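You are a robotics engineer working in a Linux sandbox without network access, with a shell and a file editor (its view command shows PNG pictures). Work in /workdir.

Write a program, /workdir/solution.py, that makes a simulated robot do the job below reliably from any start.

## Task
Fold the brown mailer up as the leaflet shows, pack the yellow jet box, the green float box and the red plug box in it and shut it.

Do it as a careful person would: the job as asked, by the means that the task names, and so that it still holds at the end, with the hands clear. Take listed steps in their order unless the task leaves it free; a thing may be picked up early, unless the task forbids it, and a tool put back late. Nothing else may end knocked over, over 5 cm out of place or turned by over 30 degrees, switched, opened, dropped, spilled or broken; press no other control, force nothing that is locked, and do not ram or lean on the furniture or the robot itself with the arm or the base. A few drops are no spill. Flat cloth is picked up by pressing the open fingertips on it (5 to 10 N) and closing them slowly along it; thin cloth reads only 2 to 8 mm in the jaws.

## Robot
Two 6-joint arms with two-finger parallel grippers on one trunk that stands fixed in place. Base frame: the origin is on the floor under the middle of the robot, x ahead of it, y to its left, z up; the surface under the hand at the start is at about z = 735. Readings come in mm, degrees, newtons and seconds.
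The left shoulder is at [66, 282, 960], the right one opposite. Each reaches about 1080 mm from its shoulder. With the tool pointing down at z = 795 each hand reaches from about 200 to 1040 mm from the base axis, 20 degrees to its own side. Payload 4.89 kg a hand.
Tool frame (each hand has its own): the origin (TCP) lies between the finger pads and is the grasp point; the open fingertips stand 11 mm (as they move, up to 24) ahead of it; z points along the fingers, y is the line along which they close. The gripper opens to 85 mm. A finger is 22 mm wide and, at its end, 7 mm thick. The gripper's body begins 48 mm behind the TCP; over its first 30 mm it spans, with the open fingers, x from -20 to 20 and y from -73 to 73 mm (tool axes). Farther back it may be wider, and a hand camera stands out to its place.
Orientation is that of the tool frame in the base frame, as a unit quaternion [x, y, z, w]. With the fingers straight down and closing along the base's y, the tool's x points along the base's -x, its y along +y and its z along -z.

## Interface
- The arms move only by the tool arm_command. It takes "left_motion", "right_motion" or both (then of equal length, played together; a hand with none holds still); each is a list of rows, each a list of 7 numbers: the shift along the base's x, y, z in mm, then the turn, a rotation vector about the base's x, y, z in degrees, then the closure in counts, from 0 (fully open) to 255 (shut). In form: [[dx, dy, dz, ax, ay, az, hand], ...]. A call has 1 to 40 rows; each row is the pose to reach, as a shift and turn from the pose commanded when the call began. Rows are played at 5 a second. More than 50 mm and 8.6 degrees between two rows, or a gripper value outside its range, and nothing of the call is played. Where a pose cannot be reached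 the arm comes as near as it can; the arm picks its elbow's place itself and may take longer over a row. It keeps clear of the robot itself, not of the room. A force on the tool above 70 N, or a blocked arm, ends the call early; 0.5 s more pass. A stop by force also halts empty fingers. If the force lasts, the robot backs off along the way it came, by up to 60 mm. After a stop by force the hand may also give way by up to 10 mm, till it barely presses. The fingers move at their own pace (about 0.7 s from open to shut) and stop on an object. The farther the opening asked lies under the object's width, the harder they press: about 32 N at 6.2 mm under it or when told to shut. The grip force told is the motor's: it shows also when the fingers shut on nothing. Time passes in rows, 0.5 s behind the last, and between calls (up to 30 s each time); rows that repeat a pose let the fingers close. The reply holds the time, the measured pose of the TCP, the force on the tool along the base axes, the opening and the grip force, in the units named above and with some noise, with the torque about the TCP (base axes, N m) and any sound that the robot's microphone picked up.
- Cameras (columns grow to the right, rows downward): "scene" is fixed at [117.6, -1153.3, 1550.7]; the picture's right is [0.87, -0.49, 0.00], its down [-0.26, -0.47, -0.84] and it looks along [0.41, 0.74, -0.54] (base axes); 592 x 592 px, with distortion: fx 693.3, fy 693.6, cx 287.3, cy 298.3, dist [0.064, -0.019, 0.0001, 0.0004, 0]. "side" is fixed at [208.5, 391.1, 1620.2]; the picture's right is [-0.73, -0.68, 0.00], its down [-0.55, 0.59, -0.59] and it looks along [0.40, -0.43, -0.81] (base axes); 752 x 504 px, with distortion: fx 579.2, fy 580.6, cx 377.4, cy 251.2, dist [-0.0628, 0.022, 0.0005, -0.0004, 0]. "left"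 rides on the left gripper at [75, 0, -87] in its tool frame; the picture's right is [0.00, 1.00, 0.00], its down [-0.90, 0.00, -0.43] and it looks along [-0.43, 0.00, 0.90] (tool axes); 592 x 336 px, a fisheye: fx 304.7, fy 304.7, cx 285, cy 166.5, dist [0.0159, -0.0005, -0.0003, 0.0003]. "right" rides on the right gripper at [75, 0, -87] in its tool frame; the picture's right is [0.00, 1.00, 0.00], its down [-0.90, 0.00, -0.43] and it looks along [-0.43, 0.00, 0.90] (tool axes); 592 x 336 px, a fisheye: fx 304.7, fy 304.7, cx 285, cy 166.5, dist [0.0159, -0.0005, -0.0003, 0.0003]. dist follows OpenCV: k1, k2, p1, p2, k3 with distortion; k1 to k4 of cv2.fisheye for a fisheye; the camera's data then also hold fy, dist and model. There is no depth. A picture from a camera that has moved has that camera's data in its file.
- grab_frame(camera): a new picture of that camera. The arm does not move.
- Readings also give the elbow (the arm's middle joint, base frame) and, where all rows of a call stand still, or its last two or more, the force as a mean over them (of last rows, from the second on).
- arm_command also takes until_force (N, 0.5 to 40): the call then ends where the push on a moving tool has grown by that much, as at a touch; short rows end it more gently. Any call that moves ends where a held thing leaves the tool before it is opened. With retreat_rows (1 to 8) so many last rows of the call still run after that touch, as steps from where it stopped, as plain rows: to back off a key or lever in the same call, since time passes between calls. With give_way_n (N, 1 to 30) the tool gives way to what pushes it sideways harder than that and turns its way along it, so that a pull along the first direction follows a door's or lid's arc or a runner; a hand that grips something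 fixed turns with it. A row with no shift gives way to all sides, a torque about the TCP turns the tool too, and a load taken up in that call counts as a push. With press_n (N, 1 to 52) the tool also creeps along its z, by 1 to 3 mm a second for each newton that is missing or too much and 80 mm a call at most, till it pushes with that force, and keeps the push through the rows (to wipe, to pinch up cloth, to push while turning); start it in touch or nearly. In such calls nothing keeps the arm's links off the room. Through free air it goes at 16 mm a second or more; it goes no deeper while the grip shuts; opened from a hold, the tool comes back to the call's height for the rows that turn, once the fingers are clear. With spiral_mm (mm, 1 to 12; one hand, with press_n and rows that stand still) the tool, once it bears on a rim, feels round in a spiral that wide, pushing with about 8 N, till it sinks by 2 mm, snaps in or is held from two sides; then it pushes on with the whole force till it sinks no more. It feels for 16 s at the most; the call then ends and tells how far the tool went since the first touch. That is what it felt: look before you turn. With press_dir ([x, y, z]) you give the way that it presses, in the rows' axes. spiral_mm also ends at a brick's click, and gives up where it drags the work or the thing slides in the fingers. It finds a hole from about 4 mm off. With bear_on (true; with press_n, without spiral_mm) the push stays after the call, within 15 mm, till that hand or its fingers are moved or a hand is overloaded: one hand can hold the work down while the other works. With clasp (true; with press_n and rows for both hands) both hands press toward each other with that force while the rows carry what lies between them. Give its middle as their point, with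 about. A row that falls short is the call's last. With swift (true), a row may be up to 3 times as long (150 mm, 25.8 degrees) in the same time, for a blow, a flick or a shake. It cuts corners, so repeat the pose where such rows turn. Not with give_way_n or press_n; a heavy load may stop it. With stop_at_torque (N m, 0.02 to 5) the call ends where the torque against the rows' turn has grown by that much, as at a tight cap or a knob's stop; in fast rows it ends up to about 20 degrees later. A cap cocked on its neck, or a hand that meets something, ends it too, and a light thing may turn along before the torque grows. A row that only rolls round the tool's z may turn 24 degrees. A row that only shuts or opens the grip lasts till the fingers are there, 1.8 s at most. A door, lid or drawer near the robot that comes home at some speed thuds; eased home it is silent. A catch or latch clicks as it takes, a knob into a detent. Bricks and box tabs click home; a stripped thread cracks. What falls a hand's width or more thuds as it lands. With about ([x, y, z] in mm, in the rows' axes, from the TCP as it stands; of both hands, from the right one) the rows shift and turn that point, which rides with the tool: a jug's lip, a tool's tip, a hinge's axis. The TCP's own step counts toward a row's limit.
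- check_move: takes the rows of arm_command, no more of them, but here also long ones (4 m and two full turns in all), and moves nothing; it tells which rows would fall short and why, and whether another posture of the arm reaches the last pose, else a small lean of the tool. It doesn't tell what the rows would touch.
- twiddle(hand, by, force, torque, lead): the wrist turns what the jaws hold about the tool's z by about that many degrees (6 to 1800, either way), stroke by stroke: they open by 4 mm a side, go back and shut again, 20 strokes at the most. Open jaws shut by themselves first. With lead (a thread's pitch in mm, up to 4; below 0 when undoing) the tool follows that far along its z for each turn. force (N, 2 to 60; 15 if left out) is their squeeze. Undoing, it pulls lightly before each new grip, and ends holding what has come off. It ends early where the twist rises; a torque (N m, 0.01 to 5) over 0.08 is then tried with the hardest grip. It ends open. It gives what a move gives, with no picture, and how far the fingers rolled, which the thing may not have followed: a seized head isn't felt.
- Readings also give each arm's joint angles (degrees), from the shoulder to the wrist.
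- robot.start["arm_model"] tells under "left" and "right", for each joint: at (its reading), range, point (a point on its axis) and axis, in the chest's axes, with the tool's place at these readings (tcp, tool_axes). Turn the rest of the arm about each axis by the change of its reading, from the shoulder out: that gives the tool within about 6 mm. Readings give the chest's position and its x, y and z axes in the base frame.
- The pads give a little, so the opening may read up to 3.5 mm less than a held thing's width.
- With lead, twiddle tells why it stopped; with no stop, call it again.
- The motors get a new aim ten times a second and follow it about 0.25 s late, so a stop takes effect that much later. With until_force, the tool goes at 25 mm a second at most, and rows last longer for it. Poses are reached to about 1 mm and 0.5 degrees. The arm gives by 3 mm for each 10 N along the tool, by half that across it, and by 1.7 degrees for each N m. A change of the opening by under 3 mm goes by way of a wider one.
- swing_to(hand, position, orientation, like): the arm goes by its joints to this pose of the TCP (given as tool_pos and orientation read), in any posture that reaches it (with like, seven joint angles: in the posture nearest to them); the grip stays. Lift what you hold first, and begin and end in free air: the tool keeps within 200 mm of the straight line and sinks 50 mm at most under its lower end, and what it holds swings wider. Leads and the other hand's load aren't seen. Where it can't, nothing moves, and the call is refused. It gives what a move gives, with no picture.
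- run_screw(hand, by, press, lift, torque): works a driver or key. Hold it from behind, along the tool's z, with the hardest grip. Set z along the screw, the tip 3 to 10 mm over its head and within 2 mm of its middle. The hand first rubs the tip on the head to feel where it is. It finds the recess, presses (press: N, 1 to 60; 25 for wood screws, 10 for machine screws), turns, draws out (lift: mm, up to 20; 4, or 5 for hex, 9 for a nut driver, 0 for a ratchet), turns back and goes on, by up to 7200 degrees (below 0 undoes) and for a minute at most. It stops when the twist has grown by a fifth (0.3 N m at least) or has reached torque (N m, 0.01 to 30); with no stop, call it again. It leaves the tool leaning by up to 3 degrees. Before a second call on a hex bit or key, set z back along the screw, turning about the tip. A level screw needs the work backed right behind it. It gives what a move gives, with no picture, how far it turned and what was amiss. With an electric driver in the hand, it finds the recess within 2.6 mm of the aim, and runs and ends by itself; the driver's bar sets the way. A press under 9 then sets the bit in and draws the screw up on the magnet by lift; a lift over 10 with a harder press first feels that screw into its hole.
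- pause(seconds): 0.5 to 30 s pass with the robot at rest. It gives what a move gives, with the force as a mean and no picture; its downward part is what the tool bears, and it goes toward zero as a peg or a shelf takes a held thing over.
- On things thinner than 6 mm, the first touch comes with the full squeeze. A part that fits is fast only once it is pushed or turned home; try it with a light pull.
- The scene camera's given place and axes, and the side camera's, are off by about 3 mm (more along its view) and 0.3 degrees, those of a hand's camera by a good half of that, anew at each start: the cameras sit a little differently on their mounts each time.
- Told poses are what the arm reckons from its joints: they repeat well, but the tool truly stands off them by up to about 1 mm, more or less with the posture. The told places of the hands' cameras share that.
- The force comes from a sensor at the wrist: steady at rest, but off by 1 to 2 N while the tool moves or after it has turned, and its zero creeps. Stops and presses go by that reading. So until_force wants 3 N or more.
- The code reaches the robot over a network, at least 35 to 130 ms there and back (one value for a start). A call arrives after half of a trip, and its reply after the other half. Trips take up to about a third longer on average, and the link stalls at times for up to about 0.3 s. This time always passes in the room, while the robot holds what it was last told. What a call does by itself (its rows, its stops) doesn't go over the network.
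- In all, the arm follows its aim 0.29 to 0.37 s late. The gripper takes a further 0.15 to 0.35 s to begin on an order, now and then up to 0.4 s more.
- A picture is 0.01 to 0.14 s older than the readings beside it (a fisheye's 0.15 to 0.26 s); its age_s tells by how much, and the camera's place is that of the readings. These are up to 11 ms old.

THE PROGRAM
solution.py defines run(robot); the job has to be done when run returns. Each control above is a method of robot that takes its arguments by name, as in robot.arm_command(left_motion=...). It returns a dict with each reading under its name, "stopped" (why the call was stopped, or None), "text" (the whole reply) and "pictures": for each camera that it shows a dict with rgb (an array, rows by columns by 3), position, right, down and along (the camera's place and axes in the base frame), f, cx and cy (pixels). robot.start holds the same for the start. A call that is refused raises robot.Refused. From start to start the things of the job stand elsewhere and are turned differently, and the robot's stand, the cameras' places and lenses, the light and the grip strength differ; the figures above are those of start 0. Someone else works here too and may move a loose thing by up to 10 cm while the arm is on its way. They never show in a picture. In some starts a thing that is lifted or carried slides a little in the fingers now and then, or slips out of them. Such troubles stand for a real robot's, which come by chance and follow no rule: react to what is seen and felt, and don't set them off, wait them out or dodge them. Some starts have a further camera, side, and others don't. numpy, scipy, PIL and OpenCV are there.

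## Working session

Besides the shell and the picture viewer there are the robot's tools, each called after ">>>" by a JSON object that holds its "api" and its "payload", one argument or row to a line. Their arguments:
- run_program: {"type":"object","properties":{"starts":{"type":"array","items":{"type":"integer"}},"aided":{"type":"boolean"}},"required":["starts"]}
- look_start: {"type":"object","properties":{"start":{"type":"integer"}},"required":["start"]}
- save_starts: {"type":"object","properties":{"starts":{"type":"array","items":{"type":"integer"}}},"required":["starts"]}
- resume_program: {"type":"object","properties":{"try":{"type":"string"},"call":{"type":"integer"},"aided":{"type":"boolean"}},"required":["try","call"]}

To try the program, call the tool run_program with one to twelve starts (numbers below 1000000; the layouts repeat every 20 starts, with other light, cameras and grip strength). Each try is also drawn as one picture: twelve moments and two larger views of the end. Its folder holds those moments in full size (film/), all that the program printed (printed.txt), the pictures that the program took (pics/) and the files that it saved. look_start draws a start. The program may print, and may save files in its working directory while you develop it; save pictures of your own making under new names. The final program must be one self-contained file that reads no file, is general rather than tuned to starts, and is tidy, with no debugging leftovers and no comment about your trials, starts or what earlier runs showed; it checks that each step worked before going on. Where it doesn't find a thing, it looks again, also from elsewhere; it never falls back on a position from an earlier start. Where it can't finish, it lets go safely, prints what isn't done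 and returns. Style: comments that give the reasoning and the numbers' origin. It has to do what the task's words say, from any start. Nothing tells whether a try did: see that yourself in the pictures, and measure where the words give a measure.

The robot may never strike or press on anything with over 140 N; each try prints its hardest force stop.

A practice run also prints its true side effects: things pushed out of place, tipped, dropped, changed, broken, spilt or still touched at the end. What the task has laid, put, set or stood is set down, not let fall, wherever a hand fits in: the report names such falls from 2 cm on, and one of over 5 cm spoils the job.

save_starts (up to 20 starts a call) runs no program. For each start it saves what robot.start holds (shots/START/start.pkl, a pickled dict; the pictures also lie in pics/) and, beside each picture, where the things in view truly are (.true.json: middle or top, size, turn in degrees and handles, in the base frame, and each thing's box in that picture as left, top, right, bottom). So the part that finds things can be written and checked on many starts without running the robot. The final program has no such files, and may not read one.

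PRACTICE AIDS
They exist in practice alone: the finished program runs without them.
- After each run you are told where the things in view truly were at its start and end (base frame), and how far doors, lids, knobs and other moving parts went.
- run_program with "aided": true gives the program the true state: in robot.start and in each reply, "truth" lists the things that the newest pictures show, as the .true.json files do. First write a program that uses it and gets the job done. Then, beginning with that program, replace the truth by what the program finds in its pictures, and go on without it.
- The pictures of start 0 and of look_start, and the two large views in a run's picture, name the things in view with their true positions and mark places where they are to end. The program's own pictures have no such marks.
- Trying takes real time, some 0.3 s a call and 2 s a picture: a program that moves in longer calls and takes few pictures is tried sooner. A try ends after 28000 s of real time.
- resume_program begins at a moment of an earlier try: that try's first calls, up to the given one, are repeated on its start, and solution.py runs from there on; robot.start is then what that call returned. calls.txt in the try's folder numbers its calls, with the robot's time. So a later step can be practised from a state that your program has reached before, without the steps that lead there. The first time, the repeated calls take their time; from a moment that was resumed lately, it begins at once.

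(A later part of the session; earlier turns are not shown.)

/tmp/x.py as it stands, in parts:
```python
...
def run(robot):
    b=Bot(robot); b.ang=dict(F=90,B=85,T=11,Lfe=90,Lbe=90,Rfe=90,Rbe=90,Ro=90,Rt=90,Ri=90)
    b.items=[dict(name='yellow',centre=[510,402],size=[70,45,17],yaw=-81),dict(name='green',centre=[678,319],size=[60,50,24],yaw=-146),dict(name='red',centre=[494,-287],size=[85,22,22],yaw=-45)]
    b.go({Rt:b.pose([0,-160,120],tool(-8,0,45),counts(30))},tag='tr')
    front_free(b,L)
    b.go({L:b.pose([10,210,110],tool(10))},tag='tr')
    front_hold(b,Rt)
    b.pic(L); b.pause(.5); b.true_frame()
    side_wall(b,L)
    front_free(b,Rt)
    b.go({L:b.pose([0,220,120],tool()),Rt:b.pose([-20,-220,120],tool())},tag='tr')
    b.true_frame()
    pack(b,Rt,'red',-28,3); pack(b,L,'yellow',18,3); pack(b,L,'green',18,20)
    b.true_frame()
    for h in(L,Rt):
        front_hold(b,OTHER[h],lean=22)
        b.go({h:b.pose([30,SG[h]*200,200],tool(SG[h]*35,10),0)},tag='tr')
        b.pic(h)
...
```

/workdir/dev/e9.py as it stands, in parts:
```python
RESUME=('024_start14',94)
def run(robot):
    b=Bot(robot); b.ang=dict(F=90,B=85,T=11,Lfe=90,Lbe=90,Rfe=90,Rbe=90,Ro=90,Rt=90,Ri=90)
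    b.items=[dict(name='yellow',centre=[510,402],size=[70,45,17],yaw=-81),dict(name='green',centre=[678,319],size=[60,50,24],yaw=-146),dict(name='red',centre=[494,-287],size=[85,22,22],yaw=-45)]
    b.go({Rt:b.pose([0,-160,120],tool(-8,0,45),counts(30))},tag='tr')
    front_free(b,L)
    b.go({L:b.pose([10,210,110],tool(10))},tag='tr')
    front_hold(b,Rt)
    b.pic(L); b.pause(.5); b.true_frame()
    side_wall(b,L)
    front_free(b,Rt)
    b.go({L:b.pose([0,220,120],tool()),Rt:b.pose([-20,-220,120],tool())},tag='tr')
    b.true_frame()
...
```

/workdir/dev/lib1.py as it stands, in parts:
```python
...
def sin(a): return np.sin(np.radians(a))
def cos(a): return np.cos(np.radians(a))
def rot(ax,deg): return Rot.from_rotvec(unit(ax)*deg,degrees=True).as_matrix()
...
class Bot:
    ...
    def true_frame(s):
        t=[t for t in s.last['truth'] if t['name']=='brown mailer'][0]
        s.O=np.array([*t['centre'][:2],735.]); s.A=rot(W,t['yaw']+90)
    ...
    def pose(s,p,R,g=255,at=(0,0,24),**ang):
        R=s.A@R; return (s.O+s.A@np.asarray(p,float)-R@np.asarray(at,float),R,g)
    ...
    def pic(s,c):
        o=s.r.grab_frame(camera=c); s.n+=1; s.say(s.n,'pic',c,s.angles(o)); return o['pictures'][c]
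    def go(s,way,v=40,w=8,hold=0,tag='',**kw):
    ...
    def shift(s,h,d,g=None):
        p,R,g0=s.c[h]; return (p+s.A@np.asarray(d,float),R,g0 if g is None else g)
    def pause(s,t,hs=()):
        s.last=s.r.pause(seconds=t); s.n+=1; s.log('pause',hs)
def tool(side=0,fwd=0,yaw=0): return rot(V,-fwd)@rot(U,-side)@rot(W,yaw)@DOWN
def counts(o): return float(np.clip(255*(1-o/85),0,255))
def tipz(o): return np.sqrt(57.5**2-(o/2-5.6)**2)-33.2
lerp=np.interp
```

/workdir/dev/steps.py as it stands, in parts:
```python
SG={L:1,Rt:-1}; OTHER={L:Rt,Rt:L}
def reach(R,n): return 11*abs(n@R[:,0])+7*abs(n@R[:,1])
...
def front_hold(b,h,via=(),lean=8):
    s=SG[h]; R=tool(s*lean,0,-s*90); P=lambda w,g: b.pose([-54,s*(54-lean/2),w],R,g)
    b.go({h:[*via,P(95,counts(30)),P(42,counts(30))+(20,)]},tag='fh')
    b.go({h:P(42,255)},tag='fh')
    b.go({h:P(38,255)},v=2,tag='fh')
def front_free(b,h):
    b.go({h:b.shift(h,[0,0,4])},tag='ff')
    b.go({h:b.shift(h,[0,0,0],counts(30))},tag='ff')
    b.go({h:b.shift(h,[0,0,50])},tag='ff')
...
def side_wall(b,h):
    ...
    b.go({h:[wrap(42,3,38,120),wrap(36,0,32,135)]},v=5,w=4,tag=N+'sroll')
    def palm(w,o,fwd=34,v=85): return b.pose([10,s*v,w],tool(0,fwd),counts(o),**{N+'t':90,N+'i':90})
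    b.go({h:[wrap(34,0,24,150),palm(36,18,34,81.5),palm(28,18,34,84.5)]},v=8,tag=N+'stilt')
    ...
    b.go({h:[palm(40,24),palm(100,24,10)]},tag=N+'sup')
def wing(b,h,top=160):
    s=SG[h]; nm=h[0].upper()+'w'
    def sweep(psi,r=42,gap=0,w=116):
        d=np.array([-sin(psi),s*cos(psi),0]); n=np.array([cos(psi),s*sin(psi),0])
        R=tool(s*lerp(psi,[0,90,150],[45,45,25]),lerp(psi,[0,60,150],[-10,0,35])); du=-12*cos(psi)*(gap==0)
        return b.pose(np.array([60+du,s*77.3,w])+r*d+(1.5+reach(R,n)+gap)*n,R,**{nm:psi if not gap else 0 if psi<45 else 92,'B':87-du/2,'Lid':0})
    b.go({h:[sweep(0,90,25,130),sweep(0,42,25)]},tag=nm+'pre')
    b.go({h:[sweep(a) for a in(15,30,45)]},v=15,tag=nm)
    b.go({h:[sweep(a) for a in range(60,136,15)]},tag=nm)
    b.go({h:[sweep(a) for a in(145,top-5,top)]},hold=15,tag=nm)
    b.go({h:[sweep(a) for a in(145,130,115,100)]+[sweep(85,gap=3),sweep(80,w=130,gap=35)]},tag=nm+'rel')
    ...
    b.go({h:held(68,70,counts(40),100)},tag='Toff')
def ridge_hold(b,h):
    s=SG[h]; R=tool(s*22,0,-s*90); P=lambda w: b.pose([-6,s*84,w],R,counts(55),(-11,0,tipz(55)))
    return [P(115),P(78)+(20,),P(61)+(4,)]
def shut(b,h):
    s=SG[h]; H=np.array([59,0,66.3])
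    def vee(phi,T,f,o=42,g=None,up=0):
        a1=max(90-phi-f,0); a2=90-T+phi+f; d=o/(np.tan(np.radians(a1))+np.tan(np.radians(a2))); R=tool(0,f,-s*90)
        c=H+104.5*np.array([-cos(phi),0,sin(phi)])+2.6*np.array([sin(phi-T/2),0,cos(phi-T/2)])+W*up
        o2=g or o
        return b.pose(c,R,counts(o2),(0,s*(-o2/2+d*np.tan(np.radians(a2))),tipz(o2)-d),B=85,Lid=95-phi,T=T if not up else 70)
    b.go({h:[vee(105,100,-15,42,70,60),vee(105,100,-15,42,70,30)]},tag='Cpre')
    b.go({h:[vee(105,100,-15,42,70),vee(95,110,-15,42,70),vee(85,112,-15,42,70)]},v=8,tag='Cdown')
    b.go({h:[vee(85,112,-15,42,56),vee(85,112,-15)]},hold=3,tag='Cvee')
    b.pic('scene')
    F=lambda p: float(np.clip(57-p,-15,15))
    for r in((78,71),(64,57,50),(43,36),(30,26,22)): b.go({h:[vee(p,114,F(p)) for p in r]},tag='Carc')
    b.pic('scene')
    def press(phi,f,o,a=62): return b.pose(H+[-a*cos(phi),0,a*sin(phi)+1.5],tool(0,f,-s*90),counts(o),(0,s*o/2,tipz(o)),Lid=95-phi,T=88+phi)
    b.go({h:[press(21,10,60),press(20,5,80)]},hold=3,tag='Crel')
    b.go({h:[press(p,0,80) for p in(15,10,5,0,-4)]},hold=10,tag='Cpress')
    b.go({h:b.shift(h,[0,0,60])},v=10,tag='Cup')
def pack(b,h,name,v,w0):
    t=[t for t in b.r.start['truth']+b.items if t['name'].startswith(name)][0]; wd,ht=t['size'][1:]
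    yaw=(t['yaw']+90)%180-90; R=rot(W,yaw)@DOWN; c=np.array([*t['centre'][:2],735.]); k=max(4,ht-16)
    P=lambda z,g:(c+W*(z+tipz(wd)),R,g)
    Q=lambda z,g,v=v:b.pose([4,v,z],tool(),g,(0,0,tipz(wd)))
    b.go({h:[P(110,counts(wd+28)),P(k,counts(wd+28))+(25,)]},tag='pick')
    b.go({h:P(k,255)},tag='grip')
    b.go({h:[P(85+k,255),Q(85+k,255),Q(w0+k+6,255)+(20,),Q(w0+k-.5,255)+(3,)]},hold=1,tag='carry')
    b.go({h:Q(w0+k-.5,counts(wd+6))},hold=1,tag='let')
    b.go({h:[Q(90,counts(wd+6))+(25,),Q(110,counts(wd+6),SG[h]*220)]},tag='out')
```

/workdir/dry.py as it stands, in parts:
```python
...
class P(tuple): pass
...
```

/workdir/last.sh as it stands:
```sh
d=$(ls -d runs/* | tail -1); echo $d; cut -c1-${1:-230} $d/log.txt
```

View /workdir/v/a.png

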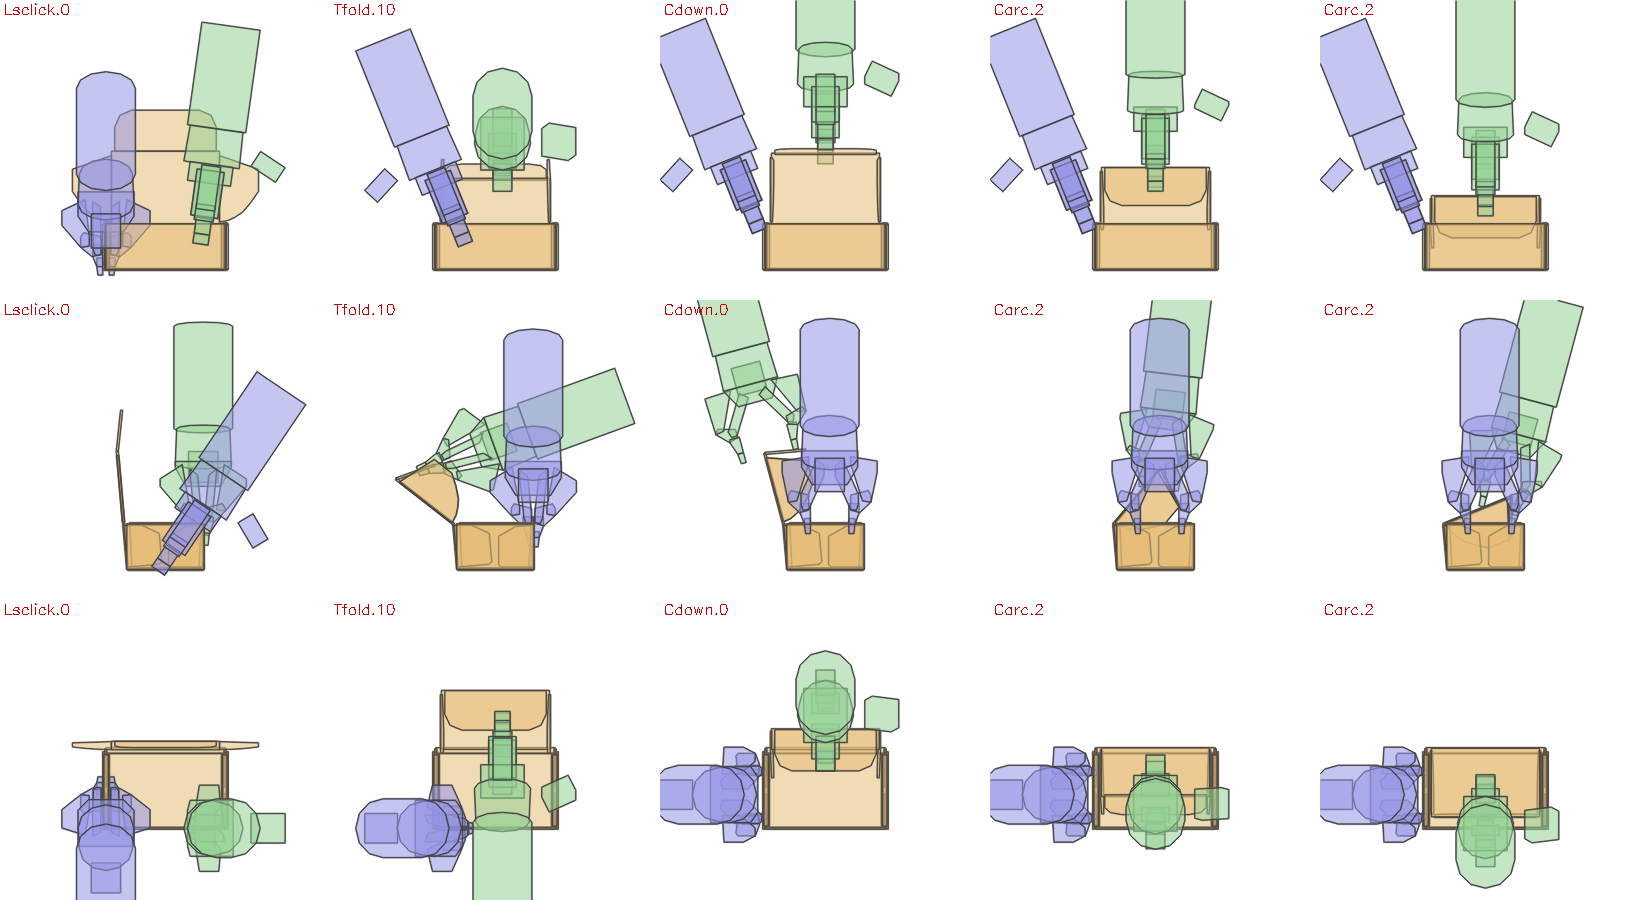

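```bash
cd /workdir; python3 - <<'E'
s=open('dev/steps.py').read()
i=s.index("def wing(b,h"); j=s.index("def ridge_hold")
s=s[:i]+'''def wing(b,h,phi0=116,top=160):
    s=SG[h]; nm=h[0].upper()+'w'
    def sweep(psi,r=42,gap=0,a=48):
        phi=phi0-12*cos(psi)*(gap==0); l=np.array([-cos(phi),0,sin(phi)]); m=np.array([-sin(phi),0,-cos(phi)])
        d=m*sin(psi)+s*V*cos(psi); n=-m*cos(psi)+s*V*sin(psi)
        R=tool(s*lerp(psi,[0,90,150],[48,45,25]),lerp(psi,[0,60,150],[-26,-15,32]))
        return b.pose(np.array([59,s*77.3,66.3])+a*l+r*d+(1.5+reach(R,n)+gap)*n,R,**{nm:psi if not gap else 0 if psi<45 else 92,'B':85.5,'Lid':94.5-phi})
    b.go({h:[sweep(0,95,22,65),sweep(0,42,22)]},tag=nm+'pre')
    b.go({h:[sweep(a) for a in(15,30,45)]},v=15,tag=nm)
    b.go({h:[sweep(a) for a in range(60,136,15)]},tag=nm)
    b.go({h:[sweep(a) for a in(145,top-5,top)]},hold=15,tag=nm)
    b.go({h:[sweep(a) for a in(145,130,115,100)]+[sweep(85,gap=3),sweep(80,a=60,gap=35)]},tag=nm+'rel')
def tuck(b,h):
    s=SG[h]
    def held(a,T,g=255,r=33):
        t=a+T; return b.pose([59+104.5*cos(a)+r*cos(t),s*18,66.3+104.5*sin(a)+r*sin(t)],tool(0,t-90,-s*90),g,B=85,Lid=a-85,T=T)
    b.go({h:[b.pose([-20,s*130,240],tool(0,0,-s*45),0),b.pose([30,s*110,250],tool(0,0,-s*90),0),held(85,10,0,90),held(85,10,0)]},tag='Tpre')
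    b.go({h:held(85,10)},tag='Tpinch')
    b.go({h:[held(lerp(T,[10,122],[85,35]),T) for T in np.linspace(20,122,11)]},hold=12,tag='Tfold')
    b.go({h:[held(lerp(T,[70,122],[62,35]),T) for T in np.linspace(112,70,5)]},tag='Tback')
    b.go({h:held(62,70,counts(40))},tag='Topen')
    b.go({h:held(62,70,counts(40),100)},tag='Toff')
'''+s[j:]
s=s.replace("return b.pose([10,s*v,w],tool(0,fwd)","return b.pose([15,s*v,w],tool(0,fwd)")
s=s.replace("Q=lambda z,g,v=v:b.pose([4,v,z]","Q=lambda z,g,v=v,u=3:b.pose([u,v,z]")
s=s.replace("[P(85+k,255),Q(85+k,255),","[P(85+k,255),Q(85+k,255,SG[h]*190,-35),Q(85+k,255,v,-30),Q(80+k,255),")
s=s.replace("Q(110,counts(wd+6),SG[h]*220)]","Q(95,counts(wd+6),v,-40),Q(110,counts(wd+6),SG[h]*220,-40)]")
s=s.replace("vee(105,100,-15,42,70,60),vee(105,100,-15,42,70,30)","vee(114,104,-15,42,75,80),vee(114,104,-15,42,75,45)").replace("vee(105,100,-15,42,70),vee(95,110,-15,42,70)","vee(113,104,-15,42,75),vee(105,108,-15,42,75),vee(95,110,-15,42,70)")
open('dev/steps.py','w').write(s)
s=open('dev/e9.py').read()
i=s.index("    front_free(b,Rt)")
s=s[:i]+'''    tuck(b,L)
    for h in(L,Rt):
        if h==Rt: front_hold(b,L,[b.pose([-60,130,110],tool(15,0,-90),counts(30))],18)
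        b.go({h:b.pose([30,SG[h]*190,200],tool(SG[h]*35,10),0)},tag='tr')
        b.pic(h)
        wing(b,h)
        b.go({h:b.pose([0,SG[h]*190,150],tool(SG[h]*35,10),0)},tag='tr')
        b.pic(h)
        front_free(b,OTHER[h]); b.go({OTHER[h]:b.shift(OTHER[h],[-10,-SG[h]*150,20])},tag='tr')
    b.true_frame()
    pack(b,Rt,'red',-27,3); pack(b,L,'yellow',17,3); pack(b,L,'green',17,20)
    b.true_frame()
    b.go({L:ridge_hold(b,L),Rt:b.pose([0,-130,260],tool(0,0,90),0)},tag='ridge')
    b.pic(L); b.pause(.5); b.true_frame()
    shut(b,Rt)
    b.go({L:b.shift(L,[0,20,60],counts(70))},tag='end')
    b.pause(10); b.pic(L); b.pic('scene')
'''
s=s.replace("    front_hold(b,Rt)\n","    front_hold(b,Rt,lean=18)\n")
open('dev/e9.py','w').write(s)
E
cat dev/steps.py dev/e9.py > /tmp/x.py; python3 dry.py /tmp/x.py 515,83 | sed 's/ F\*0 F:pad0//; s/ q\[[^]]*\]//' | grep -E ':[a-z]+[0-3]|SHORT|HH[12]?[0-9]$|low' | cut -c1-150; cat dev/lib1.py dev/steps.py dev/e9.py > solution.py
```

```text
Lsraise.1 |l Li*2 Li:pad2 |r
Lsraise.2 |l Li*0 Li:pad1 |r
Lsraise.3 |l Li*0 Li:pad0 |r
Lsraise.4 |l Li*0 Li:pad0 |r
Lsroll.1 |l Lo*1 Lo:pad3 Lt:pad4 Li*0 |r
Lsroll.0 |l Lbe:pad4 Lo*1 Lo:pad1 Lt:pad3 Li*0 Li:pad3 |r
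Lsroll.1 |l Lfe:pad4 Lbe:pad4 Lo*1 Lo:pad1 Lt:pad2 Li*0 Li:pad2 |r
Lstilt.0 |l Lfe:pad4 Lbe:pad4 Lo*1 Lo:pad1 Lt:pad2 Li*0 Li:pad2 |r
Lstilt.1 |l Lfe:pad4 Lbe:pad4 Lo*1 Lo:pad1 Lt:pad2 |r
Lspinch.0 |l Lfe:pad2 Lbe*2 Lbe:pad2 Lo*0 Lo:pad0 Lt:pad1 Li*0 Li:pad0 |r
Lsclick.0 |l base*0 base:pad2 F:link0 Lfe:body0 Lbe*3 Lbe:pad3 Lo*0 Lo:pad0 Lt:body0 Li*0 Li:pad0 |r
Lsup.0 |l base*1 F:body2 Lfe:pad3 Lbe*3 Lbe:pad3 Lo*0 Lo:pad0 Lt:body3 Li*0 Li:pad0 |r
Lsopen.0 |l base*2 F:body2 Lfe:body4 Lo:body2 Lt:body3 Li:body4 |r
Tpinch.0 |l T*0 T:pad0 |r
Tfold.0 |l T*0 T:pad0 |r
Tfold.1 |l T*0 T:pad0 |r
Tfold.2 |l T*0 T:pad0 |r
Tfold.3 |l T*0 T:pad0 |r
Tfold.4 |l T*0 T:pad0 |r
Tfold.5 |l T*0 T:pad0 |r
Tfold.6 |l T*0 T:pad0 |r
Tfold.7 |l T*0 T:pad0 |r
Tfold.8 |l T*0 T:pad0 |r HH44
Tfold.9 |l T*0 T:pad0 |r HH36
Tfold.10 |l T*0 T:pad0 |r HH28
Tback.0 |l T*0 T:pad0 |r HH35
Tback.1 |l T*0 T:pad0 |r HH42
Tback.2 |l T*0 T:pad0 |r HH49
Tback.3 |l T*0 T:pad0 |r
Tback.4 |l T*0 T:pad0 |r
let.0 |l |r Rt:coup4 Ri:coup3
```

>>> {"api": "resume_program", "payload": {
  "try": "024_start14",
  "call": 94,
  "aided": true
}}

```text
start 14: the program ran to its end; ended at 251 s after 26 calls; force stops 1, the hardest at 72 N; side effects: parts mailer front is still touched; parts mailer left side is still touched; parts mailer left inner is still touched; picture: runs/025_start14/film.png
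truly, at the start (base frame, mm): brown mailer middle [510.0, 83.0, 736.0], turned -90.0 degrees; yellow jet box middle [510.0, 402.0, 743.0], turned -81.0 degrees; brown mailer inside top [514.0, 83.0, 738.0], turned -90.0 degrees; green float box middle [678.0, 319.0, 747.0], turned -146.0 degrees; red plug box middle [494.0, -287.0, 746.0], turned -45.0 degrees; brown mailer left inner wall middle [509.0, 275.0, 736.0], turned to 0.0 degrees (shut 90.0, open 0.0); brown mailer left wall top middle [509.0, 240.0, 736.0], turned to 0.0 degrees (shut 90.0, open 0.0); brown mailer left outer wall middle [510.0, 204.0, 736.0], turned to -0.0 degrees (shut 90.0, open 0.0); brown mailer left front ear middle [425.0, 192.0, 736.0], turned to -0.0 degrees (shut 90.0, open 0.0); brown mailer left back ear middle [595.0, 192.0, 736.0], turned to 0.0 degrees (shut 90.0, open 0.0); brown mailer left lid wing middle [681.0, 184.0, 736.0], turned to 0.0 degrees (shut 90.0, open 0.0); mailer leaflet middle [747.0, -348.0, 868.0], turned -91.0 degrees; brown mailer right back ear middle [595.0, -25.0, 736.0], turned to 0.0 degrees (shut 90.0, open 0.0); brown mailer front wall middle [424.0, 83.0, 736.0], turned to -0.0 degrees (shut 90.0, open 0.0); brown mailer right lid wing middle [682.0, -17.0, 736.0], turned to 0.0 degrees (shut 90.0, open 0.0); brown mailer back wall middle [597.0, 83.0, 736.0], turned to -0.0 degrees (shut 90.0, open 0.0)
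truly, at the end (base frame, mm): brown mailer middle [520.0, 83.0, 737.0], turned -92.0 degrees; yellow jet box middle [510.0, 402.0, 743.0], turned -81.0 degrees; green float box middle [678.0, 319.0, 747.0], turned -146.0 degrees; red plug box middle [494.0, -287.0, 746.0], turned -45.0 degrees; brown mailer left wall top middle [524.0, 169.0, 803.0], turned to 80.0 degrees (shut 90.0, open 0.0); brown mailer left inner wall middle [523.0, 159.0, 772.0], turned to 88.8 degrees (shut 90.0, open 0.0); brown mailer left outer wall middle [524.0, 172.0, 770.0], turned to 89.1 degrees (shut 90.0, open 0.0); brown mailer left front ear middle [493.0, 170.0, 769.0], turned to 89.4 degrees (shut 90.0, open 0.0); brown mailer left back ear middle [556.0, 167.0, 770.0], turned to 89.4 degrees (shut 90.0, open 0.0); brown mailer front wall middle [466.0, 85.0, 769.0], turned to 89.2 degrees (shut 90.0, open 0.0); brown mailer right wall top middle [517.0, -2.0, 802.0], turned to 83.6 degrees (shut 90.0, open 0.0); brown mailer right inner wall middle [517.0, 2.0, 770.0], turned to 95.7 degrees (shut 90.0, open 0.0); brown mailer right outer wall middle [517.0, -5.0, 769.0], turned to 89.6 degrees (shut 90.0, open 0.0); brown mailer left lid wing middle [587.0, 181.0, 854.0], turned to -0.1 degrees (shut 90.0, open 0.0); brown mailer right back ear middle [549.0, -3.0, 769.0], turned to 89.4 degrees (shut 90.0, open 0.0); brown mailer back wall middle [577.0, 81.0, 769.0], turned to 85.6 degrees (shut 90.0, open 0.0)
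truly, parts that move: brown mailer left inner wall turns from 90 (shut) to 0 (open) degrees: 0 at the start, 0 to 88.8 on the way, 88.8 at the end; brown mailer left wall top turns from 90 (shut) to 0 (open) degrees: 0 at the start, 0 to 97.8 on the way, 80 at the end; brown mailer left outer wall turns from 90 (shut) to 0 (open) degrees: -0 at the start, -0 to 90.4 on the way, 89.1 at the end; brown mailer left front ear turns from 90 (shut) to 0 (open) degrees: -0 at the start, -0 to 90 on the way, 89.4 at the end; brown mailer left back ear turns from 90 (shut) to 0 (open) degrees: 0 at the start, 0 to 90.1 on the way, 89.4 at the end; brown mailer left lid wing turns from 90 (shut) to 0 (open) degrees: 0 at the start, -0.1 to 0 on the way, -0.1 at the end; brown mailer right back ear turns from 90 (shut) to 0 (open) degrees: 0 at the start, 0 to 89.4 on the way, 89.4 at the end; brown mailer front wall turns from 90 (shut) to 0 (open) degrees: -0 at the start, -0 to 91.1 on the way, 89.2 at the end
```

```bash
cd /workdir; sh last.sh 220
```

```text
runs/025_start14
95 tr t=210.9/93 | r tip[-0.1,-159.8,120.5] e[-0.0,0.0,0.4] F[-1.5,2.1,-0.3] o30.0 B=85 F=91 Lbe=86 Lfe=87 Ri=96 Ro=90 Rt=84 [([515,84,737],-91,1)]
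96 ff t=212.0/96 | l tip[-54.7,50.4,41.4] e[0.4,0.3,-0.6] F[2.0,-1.7,0.0] o2.9  [([514,84,738],-91,1)]
97 ff t=213.3/98 | l tip[-54.7,50.4,41.4] e[0.4,0.3,-0.6] F[2.2,-1.8,-0.1] o30.0  [([514,84,736],-91,0)]
98 ff t=214.4/100 | l tip[-54.8,50.5,91.8] e[0.3,0.4,-0.2] F[2.3,-1.5,0.1] o30.0 Rfe=90
99 tr t=217.6/104 | l tip[9.9,210.6,110.3] e[-0.0,0.5,0.4] F[0.1,0.9,0.0] o0.0 
100 fh t=220.1/108 | r tip[-53.9,-45.3,42.0] e[0.1,-0.3,-0.0] F[-2.6,3.2,0.1] o30.0 
101 fh t=221.6/110 | r tip[-54.0,-45.3,41.9] e[0.0,-0.3,-0.1] F[-2.5,3.2,0.2] o2.9  [([514,84,737],-91,0)]
102 fh t=222.7/112 | r tip[-53.9,-45.3,41.9] e[0.2,-0.3,3.9] F[-3.7,4.6,7.8] o2.9  [([515,84,737],-91,0)]
103 pic left Rbe=89
104 pause t=223.9/116 
105 Lspre t=225.4/120 | l tip[3.2,235.8,-0.3] e[0.3,0.2,0.4] F[0.1,-1.3,3.5] o0.0  [([515,84,737],-91,1)]
106 Lsedge t=226.9/123 | l tip[3.7,228.0,-0.2] e[0.7,2.7,0.5] F[1.4,8.4,1.9] o0.0  [([515,83,737],-91,1)]
107 Lslift t=228.7/127 | l tip[2.8,220.5,30.3] e[-0.1,2.3,-0.1] F[1.1,6.0,1.1] o0.0 Li=14 Lt=14 [([515,83,737],-91,0)]
108 Lslift t=230.4/132 | l tip[2.7,197.2,54.3] e[-0.2,0.8,0.6] F[0.9,3.5,1.5] o0.0 Li=24 Lt=34
109 Lsset t=232.3/137 | l tip[2.6,235.8,25.5] e[-0.3,0.0,0.0] F[0.0,-0.3,-0.2] o0.0 Li=9 Lt=14
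110 Lsraise t=235.2/143 | l tip[3.1,160.7,69.0] e[0.2,0.5,0.7] F[1.0,6.1,0.0] o30.0 Li=18 Lo=37 Lt=28 [([516,84,737],-91,0)]
111 Lsraise t=236.5/146 | l tip[2.0,109.5,67.4] e[-1.0,0.3,0.8] F[1.6,5.8,0.6] o61.9 F=90 Lbe=87 Lfe=88 Li=15 Lo=74 Lt=24
112 Lsraise t=238.0/149 | l tip[3.0,68.8,64.2] e[0.1,1.0,0.1] F[1.7,6.5,1.0] o61.9 Lbe=90 Lfe=90 Li=20 Lo=90 Lt=34
113 Lsroll t=241.6/157 | l tip[3.2,69.9,54.8] e[0.1,0.7,0.9] F[0.3,1.4,2.1] o42.5 Li=18 Lt=84 [([516,83,736],-91,0)]
114 Lsroll t=243.9/162 | l tip[2.6,74.5,35.8] e[-0.4,0.4,0.4] F[-0.4,-1.0,2.7] o32.4 Li=44 Lt=98 [([516,84,736],-91,0)]
115 Lstilt t=246.2/169 | l tip[13.2,80.0,37.6] e[-2.0,-4.0,9.5] F[-7.6,-13.7,21.6] o19.9 F=89 Li=66 Lo=89 Lt=96 [([519,83,736],-92,0)]
116 Lspinch t=248.1/174 | l tip[13.3,80.1,37.2] e[-1.7,-3.9,9.2] F[-8.0,-13.3,21.9] o19.9 Li=69 Lt=94
117 Lsclick t=250.4/179 | l tip[15.3,81.0,32.6] e[-0.3,-3.2,32.1] F[-0.8,2.2,-0.7] o18.0 STOP:stopped in row 9 (left hand): the force on the tool passed i Li=88 Lt=81 [([520,84,737],-92,0)]
118 pic scene 
119 pic left Li=88
120 pic right  [([520,83,737],-92,0)]
```

```bash
cd /workdir
python3 - <<'E'
s=open('dev/steps.py').read()
i=s.index("    def palm(w,o"); j=s.index("def wing(b,h")
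s=s[:i]+'''    side_lock(b,h)
def side_lock(b,h):
    s=SG[h]; N=h[0].upper()
    def palm(w,o,fwd=34,v=90,side=0): return b.pose([15,s*v,w],rot(U,-s*side)@tool(0,fwd),counts(o),(0,s*o/2,tipz(o)),**{N+'t':90,N+'i':90})
    b.go({h:[palm(38,36,34,91.5),palm(22,36,34,93,-3)]},v=8,tag=N+'stilt')
    for os in((32,28,24),(20,16,12.5)): b.go({h:[palm(lerp(o,[12,36],[25,22]),o,34,lerp(o,[12,36],[90,93]),lerp(o,[12,36],[0,-3])) for o in os for _ in(0,1)]},tag=N+'spinch')
    b.go({h:palm(25,8.5,34,89.5)},hold=3,tag=N+'spinch')
    b.go({h:palm(0,8.5,34,89.5)},v=4,hold=6,tag=N+'sclick')
    b.go({h:palm(11,8.5,34,89.5)},v=6,tag=N+'sup')
    b.go({h:b.shift(h,[0,0,0],counts(24))},hold=2,tag=N+'sopen')
    b.go({h:[palm(40,24,34,97),palm(100,24,10,97)]},tag=N+'sup')
'''+s[j:]
open('dev/steps.py','w').write(s)
s=open('dev/e9.py').read()
i=s.index("    b.go({Rt:b.pose([0,-160,120]"); j=s.index("    tuck(b,L)")
s=s[:i]+"    side_lock(b,L)\n"+s[j:]
s=s.replace("('024_start14',94)","('025_start14',114)")
open('dev/e9.py','w').write(s)
E
cat dev/lib1.py dev/steps.py dev/e9.py > solution.py
```

```text
(no output)
```

>>> {"api": "resume_program", "payload": {
  "try": "025_start14",
  "call": 114,
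  "aided": true
}}

```text
start 14: the program ran to its end; ended at 344 s after 50 calls; force stops 1, the hardest at 72 N; side effects: parts mailer flap is still touched; plug box is still touched; picture: runs/026_start14/film.png
truly, at the start (base frame, mm): brown mailer middle [510.0, 83.0, 736.0], turned -90.0 degrees; yellow jet box middle [510.0, 402.0, 743.0], turned -81.0 degrees; brown mailer inside top [514.0, 83.0, 738.0], turned -90.0 degrees; green float box middle [678.0, 319.0, 747.0], turned -146.0 degrees; red plug box middle [494.0, -287.0, 746.0], turned -45.0 degrees; brown mailer left inner wall middle [509.0, 275.0, 736.0], turned to 0.0 degrees (shut 90.0, open 0.0); brown mailer left wall top middle [509.0, 240.0, 736.0], turned to 0.0 degrees (shut 90.0, open 0.0); brown mailer left outer wall middle [510.0, 204.0, 736.0], turned to -0.0 degrees (shut 90.0, open 0.0); brown mailer left front ear middle [425.0, 192.0, 736.0], turned to -0.0 degrees (shut 90.0, open 0.0); brown mailer left back ear middle [595.0, 192.0, 736.0], turned to 0.0 degrees (shut 90.0, open 0.0); brown mailer left lid wing middle [681.0, 184.0, 736.0], turned to 0.0 degrees (shut 90.0, open 0.0); mailer leaflet middle [747.0, -348.0, 868.0], turned -91.0 degrees; brown mailer right back ear middle [595.0, -25.0, 736.0], turned to 0.0 degrees (shut 90.0, open 0.0); brown mailer front wall middle [424.0, 83.0, 736.0], turned to -0.0 degrees (shut 90.0, open 0.0); brown mailer right lid wing middle [682.0, -17.0, 736.0], turned to 0.0 degrees (shut 90.0, open 0.0); brown mailer back wall middle [597.0, 83.0, 736.0], turned to -0.0 degrees (shut 90.0, open 0.0)
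truly, at the end (base frame, mm): brown mailer middle [523.0, 97.0, 755.0], turned -91.0 degrees; yellow jet box middle [510.0, 402.0, 743.0], turned -81.0 degrees; brown mailer inside top [527.0, 97.0, 755.0], turned -91.0 degrees; green float box middle [678.0, 319.0, 747.0], turned -146.0 degrees; red plug box middle [526.0, 59.0, 791.0], turned -2.0 degrees; brown mailer right inner wall middle [533.0, 15.0, 786.0], turned to 95.4 degrees (shut 90.0, open 0.0); brown mailer right wall top middle [543.0, 11.0, 816.0], turned to 84.0 degrees (shut 90.0, open 0.0); brown mailer right front ear middle [502.0, 12.0, 796.0], turned to 89.4 degrees (shut 90.0, open 0.0); brown mailer right outer wall middle [532.0, 8.0, 785.0], turned to 89.5 degrees (shut 90.0, open 0.0); brown mailer front wall middle [481.0, 98.0, 804.0], turned to 85.7 degrees (shut 90.0, open 0.0); brown mailer back wall middle [588.0, 95.0, 766.0], turned to 83.5 degrees (shut 90.0, open 0.0); brown mailer lid middle [593.0, 95.0, 847.0], turned to 36.3 degrees (shut 90.0, open 0.0); brown mailer tuck flap middle [555.0, 96.0, 897.0], turned to 81.3 degrees (shut 90.0, open 0.0); brown mailer right lid wing middle [591.0, -6.0, 846.0], turned to 0.3 degrees (shut 90.0, open 0.0); brown mailer left inner wall middle [536.0, 178.0, 786.0], turned to 89.4 degrees (shut 90.0, open 0.0); brown mailer left wall top middle [547.0, 182.0, 816.0], turned to 90.0 degrees (shut 90.0, open 0.0)
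truly, parts that move: brown mailer left inner wall turns from 90 (shut) to 0 (open) degrees: 0 at the start, 0 to 100.4 on the way, 89.4 at the end; brown mailer left wall top turns from 90 (shut) to 0 (open) degrees: 0 at the start, 0 to 98 on the way, 90 at the end; brown mailer left outer wall turns from 90 (shut) to 0 (open) degrees: -0 at the start, -0 to 90.4 on the way, 89.6 at the end; brown mailer left front ear turns from 90 (shut) to 0 (open) degrees: -0 at the start, -0 to 90 on the way, 89.4 at the end; brown mailer left back ear turns from 90 (shut) to 0 (open) degrees: 0 at the start, 0 to 90.1 on the way, 89.5 at the end; brown mailer left lid wing turns from 90 (shut) to 0 (open) degrees: 0 at the start, -0.1 to 14.8 on the way, 2.2 at the end; brown mailer right back ear turns from 90 (shut) to 0 (open) degrees: 0 at the start, 0 to 89.5 on the way, 89.5 at the end; brown mailer front wall turns from 90 (shut) to 0 (open) degrees: -0 at the start, -0 to 91.2 on the way, 85.7 at the end
```

```bash
cd /workdir; sh last.sh 220
```

```text
runs/026_start14
115 Lstilt t=246.2/99 | l tip[15.9,75.7,21.8] e[0.3,0.6,1.6] F[-0.3,-1.3,4.3] o36.7 B=86 F=90 Lbe=90 Lfe=90 Li=57 Lo=90 Lt=98 Rfe=90 Ri=96 Ro=90 Rt=84 [([516,84,736],-91,0)]
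116 Lspinch t=248.7/107 | l tip[14.6,79.7,23.0] e[-0.4,0.3,-0.1] F[-0.9,-1.7,-2.0] o22.8 Li=82 Lt=84 [([515,84,737],-91,0)]
117 Lspinch(left) t=251.3/115 | l tip[14.8,83.9,24.9] e[0.0,0.0,0.0] F[-0.2,-0.6,-1.2] o13.9 Li=100 Lt=79 [([516,84,737],-91,0)]
118 Lspinch t=253.1/120 | l tip[14.6,83.9,25.2] e[-0.2,-0.1,0.0] F[-0.6,-0.6,-1.1] o12.7 
119 Lspinch t=254.6/124 | l tip[14.5,85.4,25.3] e[-0.3,-0.0,0.1] F[0.1,-0.4,-1.0] o9.6 TXT:heard: click, click Lt=80
120 Lsclick t=257.9/132 | l tip[13.5,85.0,12.7] e[-1.0,-0.3,12.7] F[-0.9,0.9,31.7] o9.6 Li=86 Lt=94 [([516,84,736],-91,0)]
121 Lsup t=259.0/135 | l tip[13.3,85.0,12.9] e[-1.1,-0.2,2.0] F[-2.4,0.3,6.3] o9.6  [([516,84,737],-91,0)]
122 Lsopen t=261.8/142 | l tip[13.4,85.1,13.3] e[-1.0,-0.2,2.4] F[0.0,-0.6,0.2] o24.0 Lt=93
123 Lsup t=263.6/148 | l tip[14.8,85.4,100.4] e[-0.2,0.4,0.4] F[0.6,0.1,-0.5] o24.0 
124 Tpre t=267.7/160 | l tip[65.5,17.8,203.2] e[0.4,-0.2,-0.1] F[1.9,-2.3,0.3] o85.2 T=11
125 Tpinch t=269.6/164 | l tip[65.1,18.2,203.7] e[-0.0,0.2,0.4] F[1.9,-2.4,0.7] o2.9 T=10
126 Tfold t=274.9/177 | l tip[113.7,18.1,141.7] e[-0.6,0.1,2.4] F[2.2,-6.9,4.3] o2.9 B=84 Lid=-47 T=121 [([516,84,736],-91,0)]
127 Tback t=276.6/181 | l tip[86.2,17.8,183.8] e[0.2,-0.2,0.7] F[2.8,-5.6,1.7] o2.9 Lid=-22 T=70
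128 Topen t=278.2/185 | l tip[85.9,17.8,182.8] e[-0.1,-0.2,-0.3] F[1.7,-4.8,0.7] o40.1 T=67
129 Toff t=279.3/187 | l tip[41.4,18.1,232.4] e[0.2,0.1,-0.5] F[1.3,-4.8,-0.6] o40.1  [([516,84,737],-91,0)]
130 tr t=282.8/195 | l tip[30.1,189.6,199.9] e[-0.0,-0.4,-0.2] F[1.1,2.5,0.0] o84.7 
131 pic left Rbe=89
132 Lwpre t=285.0/202 | l tip[110.4,119.5,94.5] e[-0.6,0.2,0.1] F[1.4,5.3,0.9] o0.0 
133 Lw t=286.8/205 | l tip[54.0,116.0,118.0] e[0.3,0.1,-0.4] F[3.3,6.5,-0.1] o0.0 B=91 F=91 Lw=15 [([515,84,738],-90,2)]
134 Lw t=289.3/212 | l tip[58.1,53.6,126.6] e[1.0,0.6,0.9] F[3.5,4.7,0.9] o0.0 Lid=13 Lw=3 T=61 [([514,84,737],-90,1)]
135 Lw t=293.6/221 | l tip[72.9,40.3,119.2] e[0.5,0.6,2.9] F[-1.3,10.7,15.5] o0.0 B=90 F=89 Lid=19 T=52 [([516,82,736],-92,0)]
136 Lwrel t=296.4/230 | l tip[54.9,127.7,135.1] e[0.0,0.4,0.0] F[0.9,4.0,0.1] o0.0 B=91 Lid=4 [([515,84,737],-91,0)]
137 tr t=297.7/233 | l tip[-0.5,190.3,150.3] e[-0.6,0.3,0.3] F[1.2,2.9,0.0] o84.7 Lid=3 Lw=2 [([516,84,737],-91,0)]
138 pic left  [([516,84,736],-91,0)]
139 ff t=298.8/237 | r tip[-54.0,-46.0,41.8] e[-0.1,-0.9,-0.2] F[-2.4,3.1,-1.1] o2.9  [([515,83,737],-91,0)]
140 ff t=300.1/239 | r tip[-53.5,-45.2,41.8] e[0.4,-0.1,-0.2] F[-2.4,2.8,-1.2] o30.0  [([516,84,736],-91,0)]
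141 ff t=301.2/240 | r tip[-53.8,-45.2,92.4] e[0.1,-0.1,0.4] F[-3.0,3.1,-1.0] o30.0 T=54
142 tr t=302.7/241 | r tip[-64.0,-195.5,111.9] e[-0.1,-0.5,-0.1] F[-2.3,3.5,-0.3] o30.0 
143 fh t=306.8/245 | l tip[-54.2,45.0,42.3] e[-0.1,-0.1,0.3] F[2.4,-1.3,0.8] o29.5  [([516,83,736],-91,0)]
144 fh t=308.4/247 | l tip[-54.1,45.0,42.2] e[-0.0,-0.1,0.2] F[2.2,-1.1,0.4] o2.9 F=90 [([515,83,737],-91,0)]
145 fh t=309.5/249 | l tip[-53.8,45.0,41.9] e[0.2,-0.1,4.0] F[1.3,-4.0,8.6] o2.9 
146 tr t=312.4/256 | r tip[30.2,-190.0,200.2] e[0.3,-0.1,0.1] F[-1.5,0.3,-1.1] o85.2  [([516,83,736],-91,0)]
147 pic right  [([516,83,737],-91,0)]
148 Rwpre t=314.6/263 | r tip[111.0,-119.8,94.8] e[-0.1,-0.5,0.4] F[0.4,-1.2,-0.5] o0.0 
149 Rw t=316.3/266 | r tip[53.4,-116.4,118.3] e[-0.3,-0.4,-0.1] F[1.0,-0.6,-0.5] o0.0 Rw=6 [([515,83,737],-91,0)]
150 Rw t=318.9/274 | r tip[56.9,-53.6,127.1] e[-0.2,-0.6,1.3] F[0.5,-0.5,1.3] o0.0 Lid=15 Rw=1
151 Rw t=323.2/282 | r tip[72.4,-40.2,117.8] e[0.2,-0.5,1.5] F[1.4,-1.5,4.6] o0.0 Lid=18 T=47 [([517,85,736],-91,0)]
152 Rwrel t=325.9/290 | r tip[54.7,-127.4,135.4] e[-0.2,-0.1,0.2] F[0.1,0.3,-1.4] o0.0 Lid=5 Rw=3 [([516,83,737],-92,0)]
153 tr t=327.3/293 | r tip[-0.4,-190.5,150.0] e[-0.5,-0.5,-0.1] F[-0.9,0.2,-0.4] o85.2 Lid=3 Rw=0 [([516,83,737],-91,0)]
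154 pic right 
155 ff t=328.3/297 | l tip[-53.6,45.1,41.8] e[0.5,0.1,-0.2] F[2.2,-0.6,1.0] o2.9  [([515,83,737],-91,0)]
156 ff t=329.8/299 | l tip[-53.5,45.1,41.8] e[0.5,0.1,-0.2] F[2.2,-1.0,0.2] o30.0  [([515,83,736],-91,0)]
157 ff t=330.9/300 | l tip[-53.6,45.2,91.8] e[0.4,0.2,-0.2] F[2.3,-1.3,-0.3] o30.0 T=54
158 tr t=332.4/301 | l tip[-64.1,195.1,112.0] e[-0.1,0.2,-0.0] F[1.7,-1.3,0.1] o30.0 
159 pick t=335.8/304 | r tip[-14.7,-370.0,5.7] e[-0.1,0.4,-0.3] F[0.1,-1.8,1.2] o50.4 
160 grip t=337.9/306 | r tip[-14.7,-370.1,5.8] e[-0.1,0.3,-0.2] F[-0.1,-1.7,0.6] o22.1 
161 carry t=343.6/314 | r tip[10.7,-22.7,49.0] e[4.9,3.9,40.3] F[0.1,-1.2,5.8] o22.1 STOP:stopped in row 23 (right hand): the force on the tool passed B=83 F=86 Li=89 Lid=39 Lt=90 T=81 [([524,97,756],-91,21)]
162 pic scene 
163 pic left Lid=36 [([523,97,755],-91,20)]
164 pic right 
```

```bash
cd /workdir
python3 - <<'E'
s=open('dev/steps.py').read()
i=s.index("def wing(b,h"); j=s.index("def ridge_hold")
s=s[:i]+'''def lid_hold(b,h):
    s=SG[h]; P=lambda w,g,v=0,u=64: b.pose([u,s*v,w],tool(0,0,-s*90),g,B=86.5,Lid=0,T=3)
    b.go({h:[b.pose([-10,s*170,240],tool(0,0,-s*45),0),P(255,0,110,40),P(250,0),P(164,0)+(25,)]},tag='lh')
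    b.go({h:P(164,255)},tag='lh')
def lid_free(b,h):
    b.go({h:b.shift(h,[0,0,0],counts(60))},tag='lf')
    b.go({h:[b.shift(h,[0,0,85]),b.shift(h,[-20,SG[h]*170,85])]},tag='lf')
def wing(b,h,top=162):
    s=SG[h]; nm=h[0].upper()+'w'
    def sweep(psi,r=42,gap=0,w=122):
        d=np.array([-sin(psi),s*cos(psi),0]); n=np.array([cos(psi),s*sin(psi),0])
        R=tool(s*lerp(psi,[0,90,150],[50,45,25]),lerp(psi,[0,60,150],[0,5,38]))
        return b.pose(np.array([61,s*77.3,w])+r*d+(1.5+reach(R,n)+gap)*n,R,**{nm:psi if not gap else 0 if psi<45 else 92})
    b.go({h:[sweep(0,100,18,140),sweep(0,42,18)]},tag=nm+'pre')
    b.go({h:[sweep(a) for a in(15,30,45)]},v=15,tag=nm)
    b.go({h:[sweep(a) for a in range(60,136,15)]},tag=nm)
    b.go({h:[sweep(a) for a in(145,top-5,top)]},hold=15,tag=nm)
    b.go({h:[sweep(a) for a in(145,130,115,100)]+[sweep(85,gap=3),sweep(80,w=130,gap=35)]},tag=nm+'rel')
def tuck(b,h):
    s=SG[h]
    def held(a,T,g=255,r=33):
        t=a+T; return b.pose([59+104.5*cos(a)+r*cos(t),0,66.3+104.5*sin(a)+r*sin(t)],tool(0,t-90,-s*90),g,B=85,Lid=a-85,T=T)
    b.go({h:b.shift(h,[0,0,0],counts(30))},tag='Tpre')
    b.go({h:held(87,6,counts(30))},tag='Tpre')
    b.go({h:held(87,6)},tag='Tpinch')
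    b.go({h:[held(lerp(T,[6,122],[87,38]),T) for T in np.linspace(16,122,11)]},hold=12,tag='Tfold')
    b.go({h:[held(lerp(T,[72,122],[75,38]),T) for T in np.linspace(112,72,5)]},tag='Tback')
    b.go({h:held(75,72,counts(40))},tag='Topen')
    b.go({h:held(75,72,counts(40),100)},tag='Toff')
'''+s[j:]
s=s.replace("vee(114,104,-15,42,75,80),vee(114,104,-15,42,75,45)","vee(108,104,-15,42,75,80),vee(108,104,-15,42,75,45)").replace("vee(113,104,-15,42,75),vee(105,108,-15,42,75)","vee(107,104,-15,42,75),vee(102,108,-15,42,75)")
open('dev/steps.py','w').write(s)
s=open('dev/e9.py').read()
i=s.index("    side_lock(b,L)")
s=s[:i]+'''    b.ang.update(Lo=90,Lt=90,Li=90)
    front_free(b,Rt)
    b.go({L:b.pose([0,220,120],tool(),0),Rt:b.pose([-30,-220,120],tool(),0)},tag='tr')
    b.true_frame()
    pack(b,Rt,'red',-27,3); pack(b,L,'yellow',17,3); pack(b,L,'green',17,20)
    b.true_frame()
    for h in(Rt,L):
        lid_hold(b,OTHER[h])
        b.go({h:b.pose([30,SG[h]*190,200],tool(SG[h]*35,10),0)},tag='tr')
        b.pic(h)
        wing(b,h)
        b.go({h:b.pose([0,SG[h]*190,150],tool(SG[h]*35,10),0)},tag='tr')
        b.pic(h)
        if h==Rt: lid_free(b,L)
    b.go({L:b.pose([-6,110,125],tool(22,0,-90),counts(55))},tag='tr'); b.true_frame()
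    b.go({L:ridge_hold(b,L)},tag='ridge')
    tuck(b,Rt)
    b.pic(L); b.pause(.5); b.true_frame()
    shut(b,Rt)
    b.go({L:b.shift(L,[0,20,60],counts(70))},tag='end')
    b.pause(10); b.pic(L); b.pic('scene')
'''
s=s.replace("('025_start14',114)","('026_start14',123)")
open('dev/e9.py','w').write(s)
E
cat dev/steps.py dev/e9.py > /tmp/x.py; python3 dry.py /tmp/x.py 515,83 | sed 's/ F\*0 F:pad0//; s/ T:pad0//; s/ q\[[^]]*\]//' | grep -E ':[a-z]+[0-3]|SHORT|HH[12]?[0-9]$|low' | cut -c1-150; cat dev/lib1.py dev/steps.py dev/e9.py > solution.py
```

```text
let.0 |l |r Rt:coup4 Ri:coup3
Rw.0 |l Lid*0 T*0 |r Rw*0 Rw:pad1
Rw.1 |l Lid*0 T*0 |r Rw*0 Rw:pad3
Lw.0 |l Lw*0 Lw:pad1 |r Lid*0 T*0
Lw.1 |l Lw*0 Lw:pad3 |r Lid*0 T*0
```

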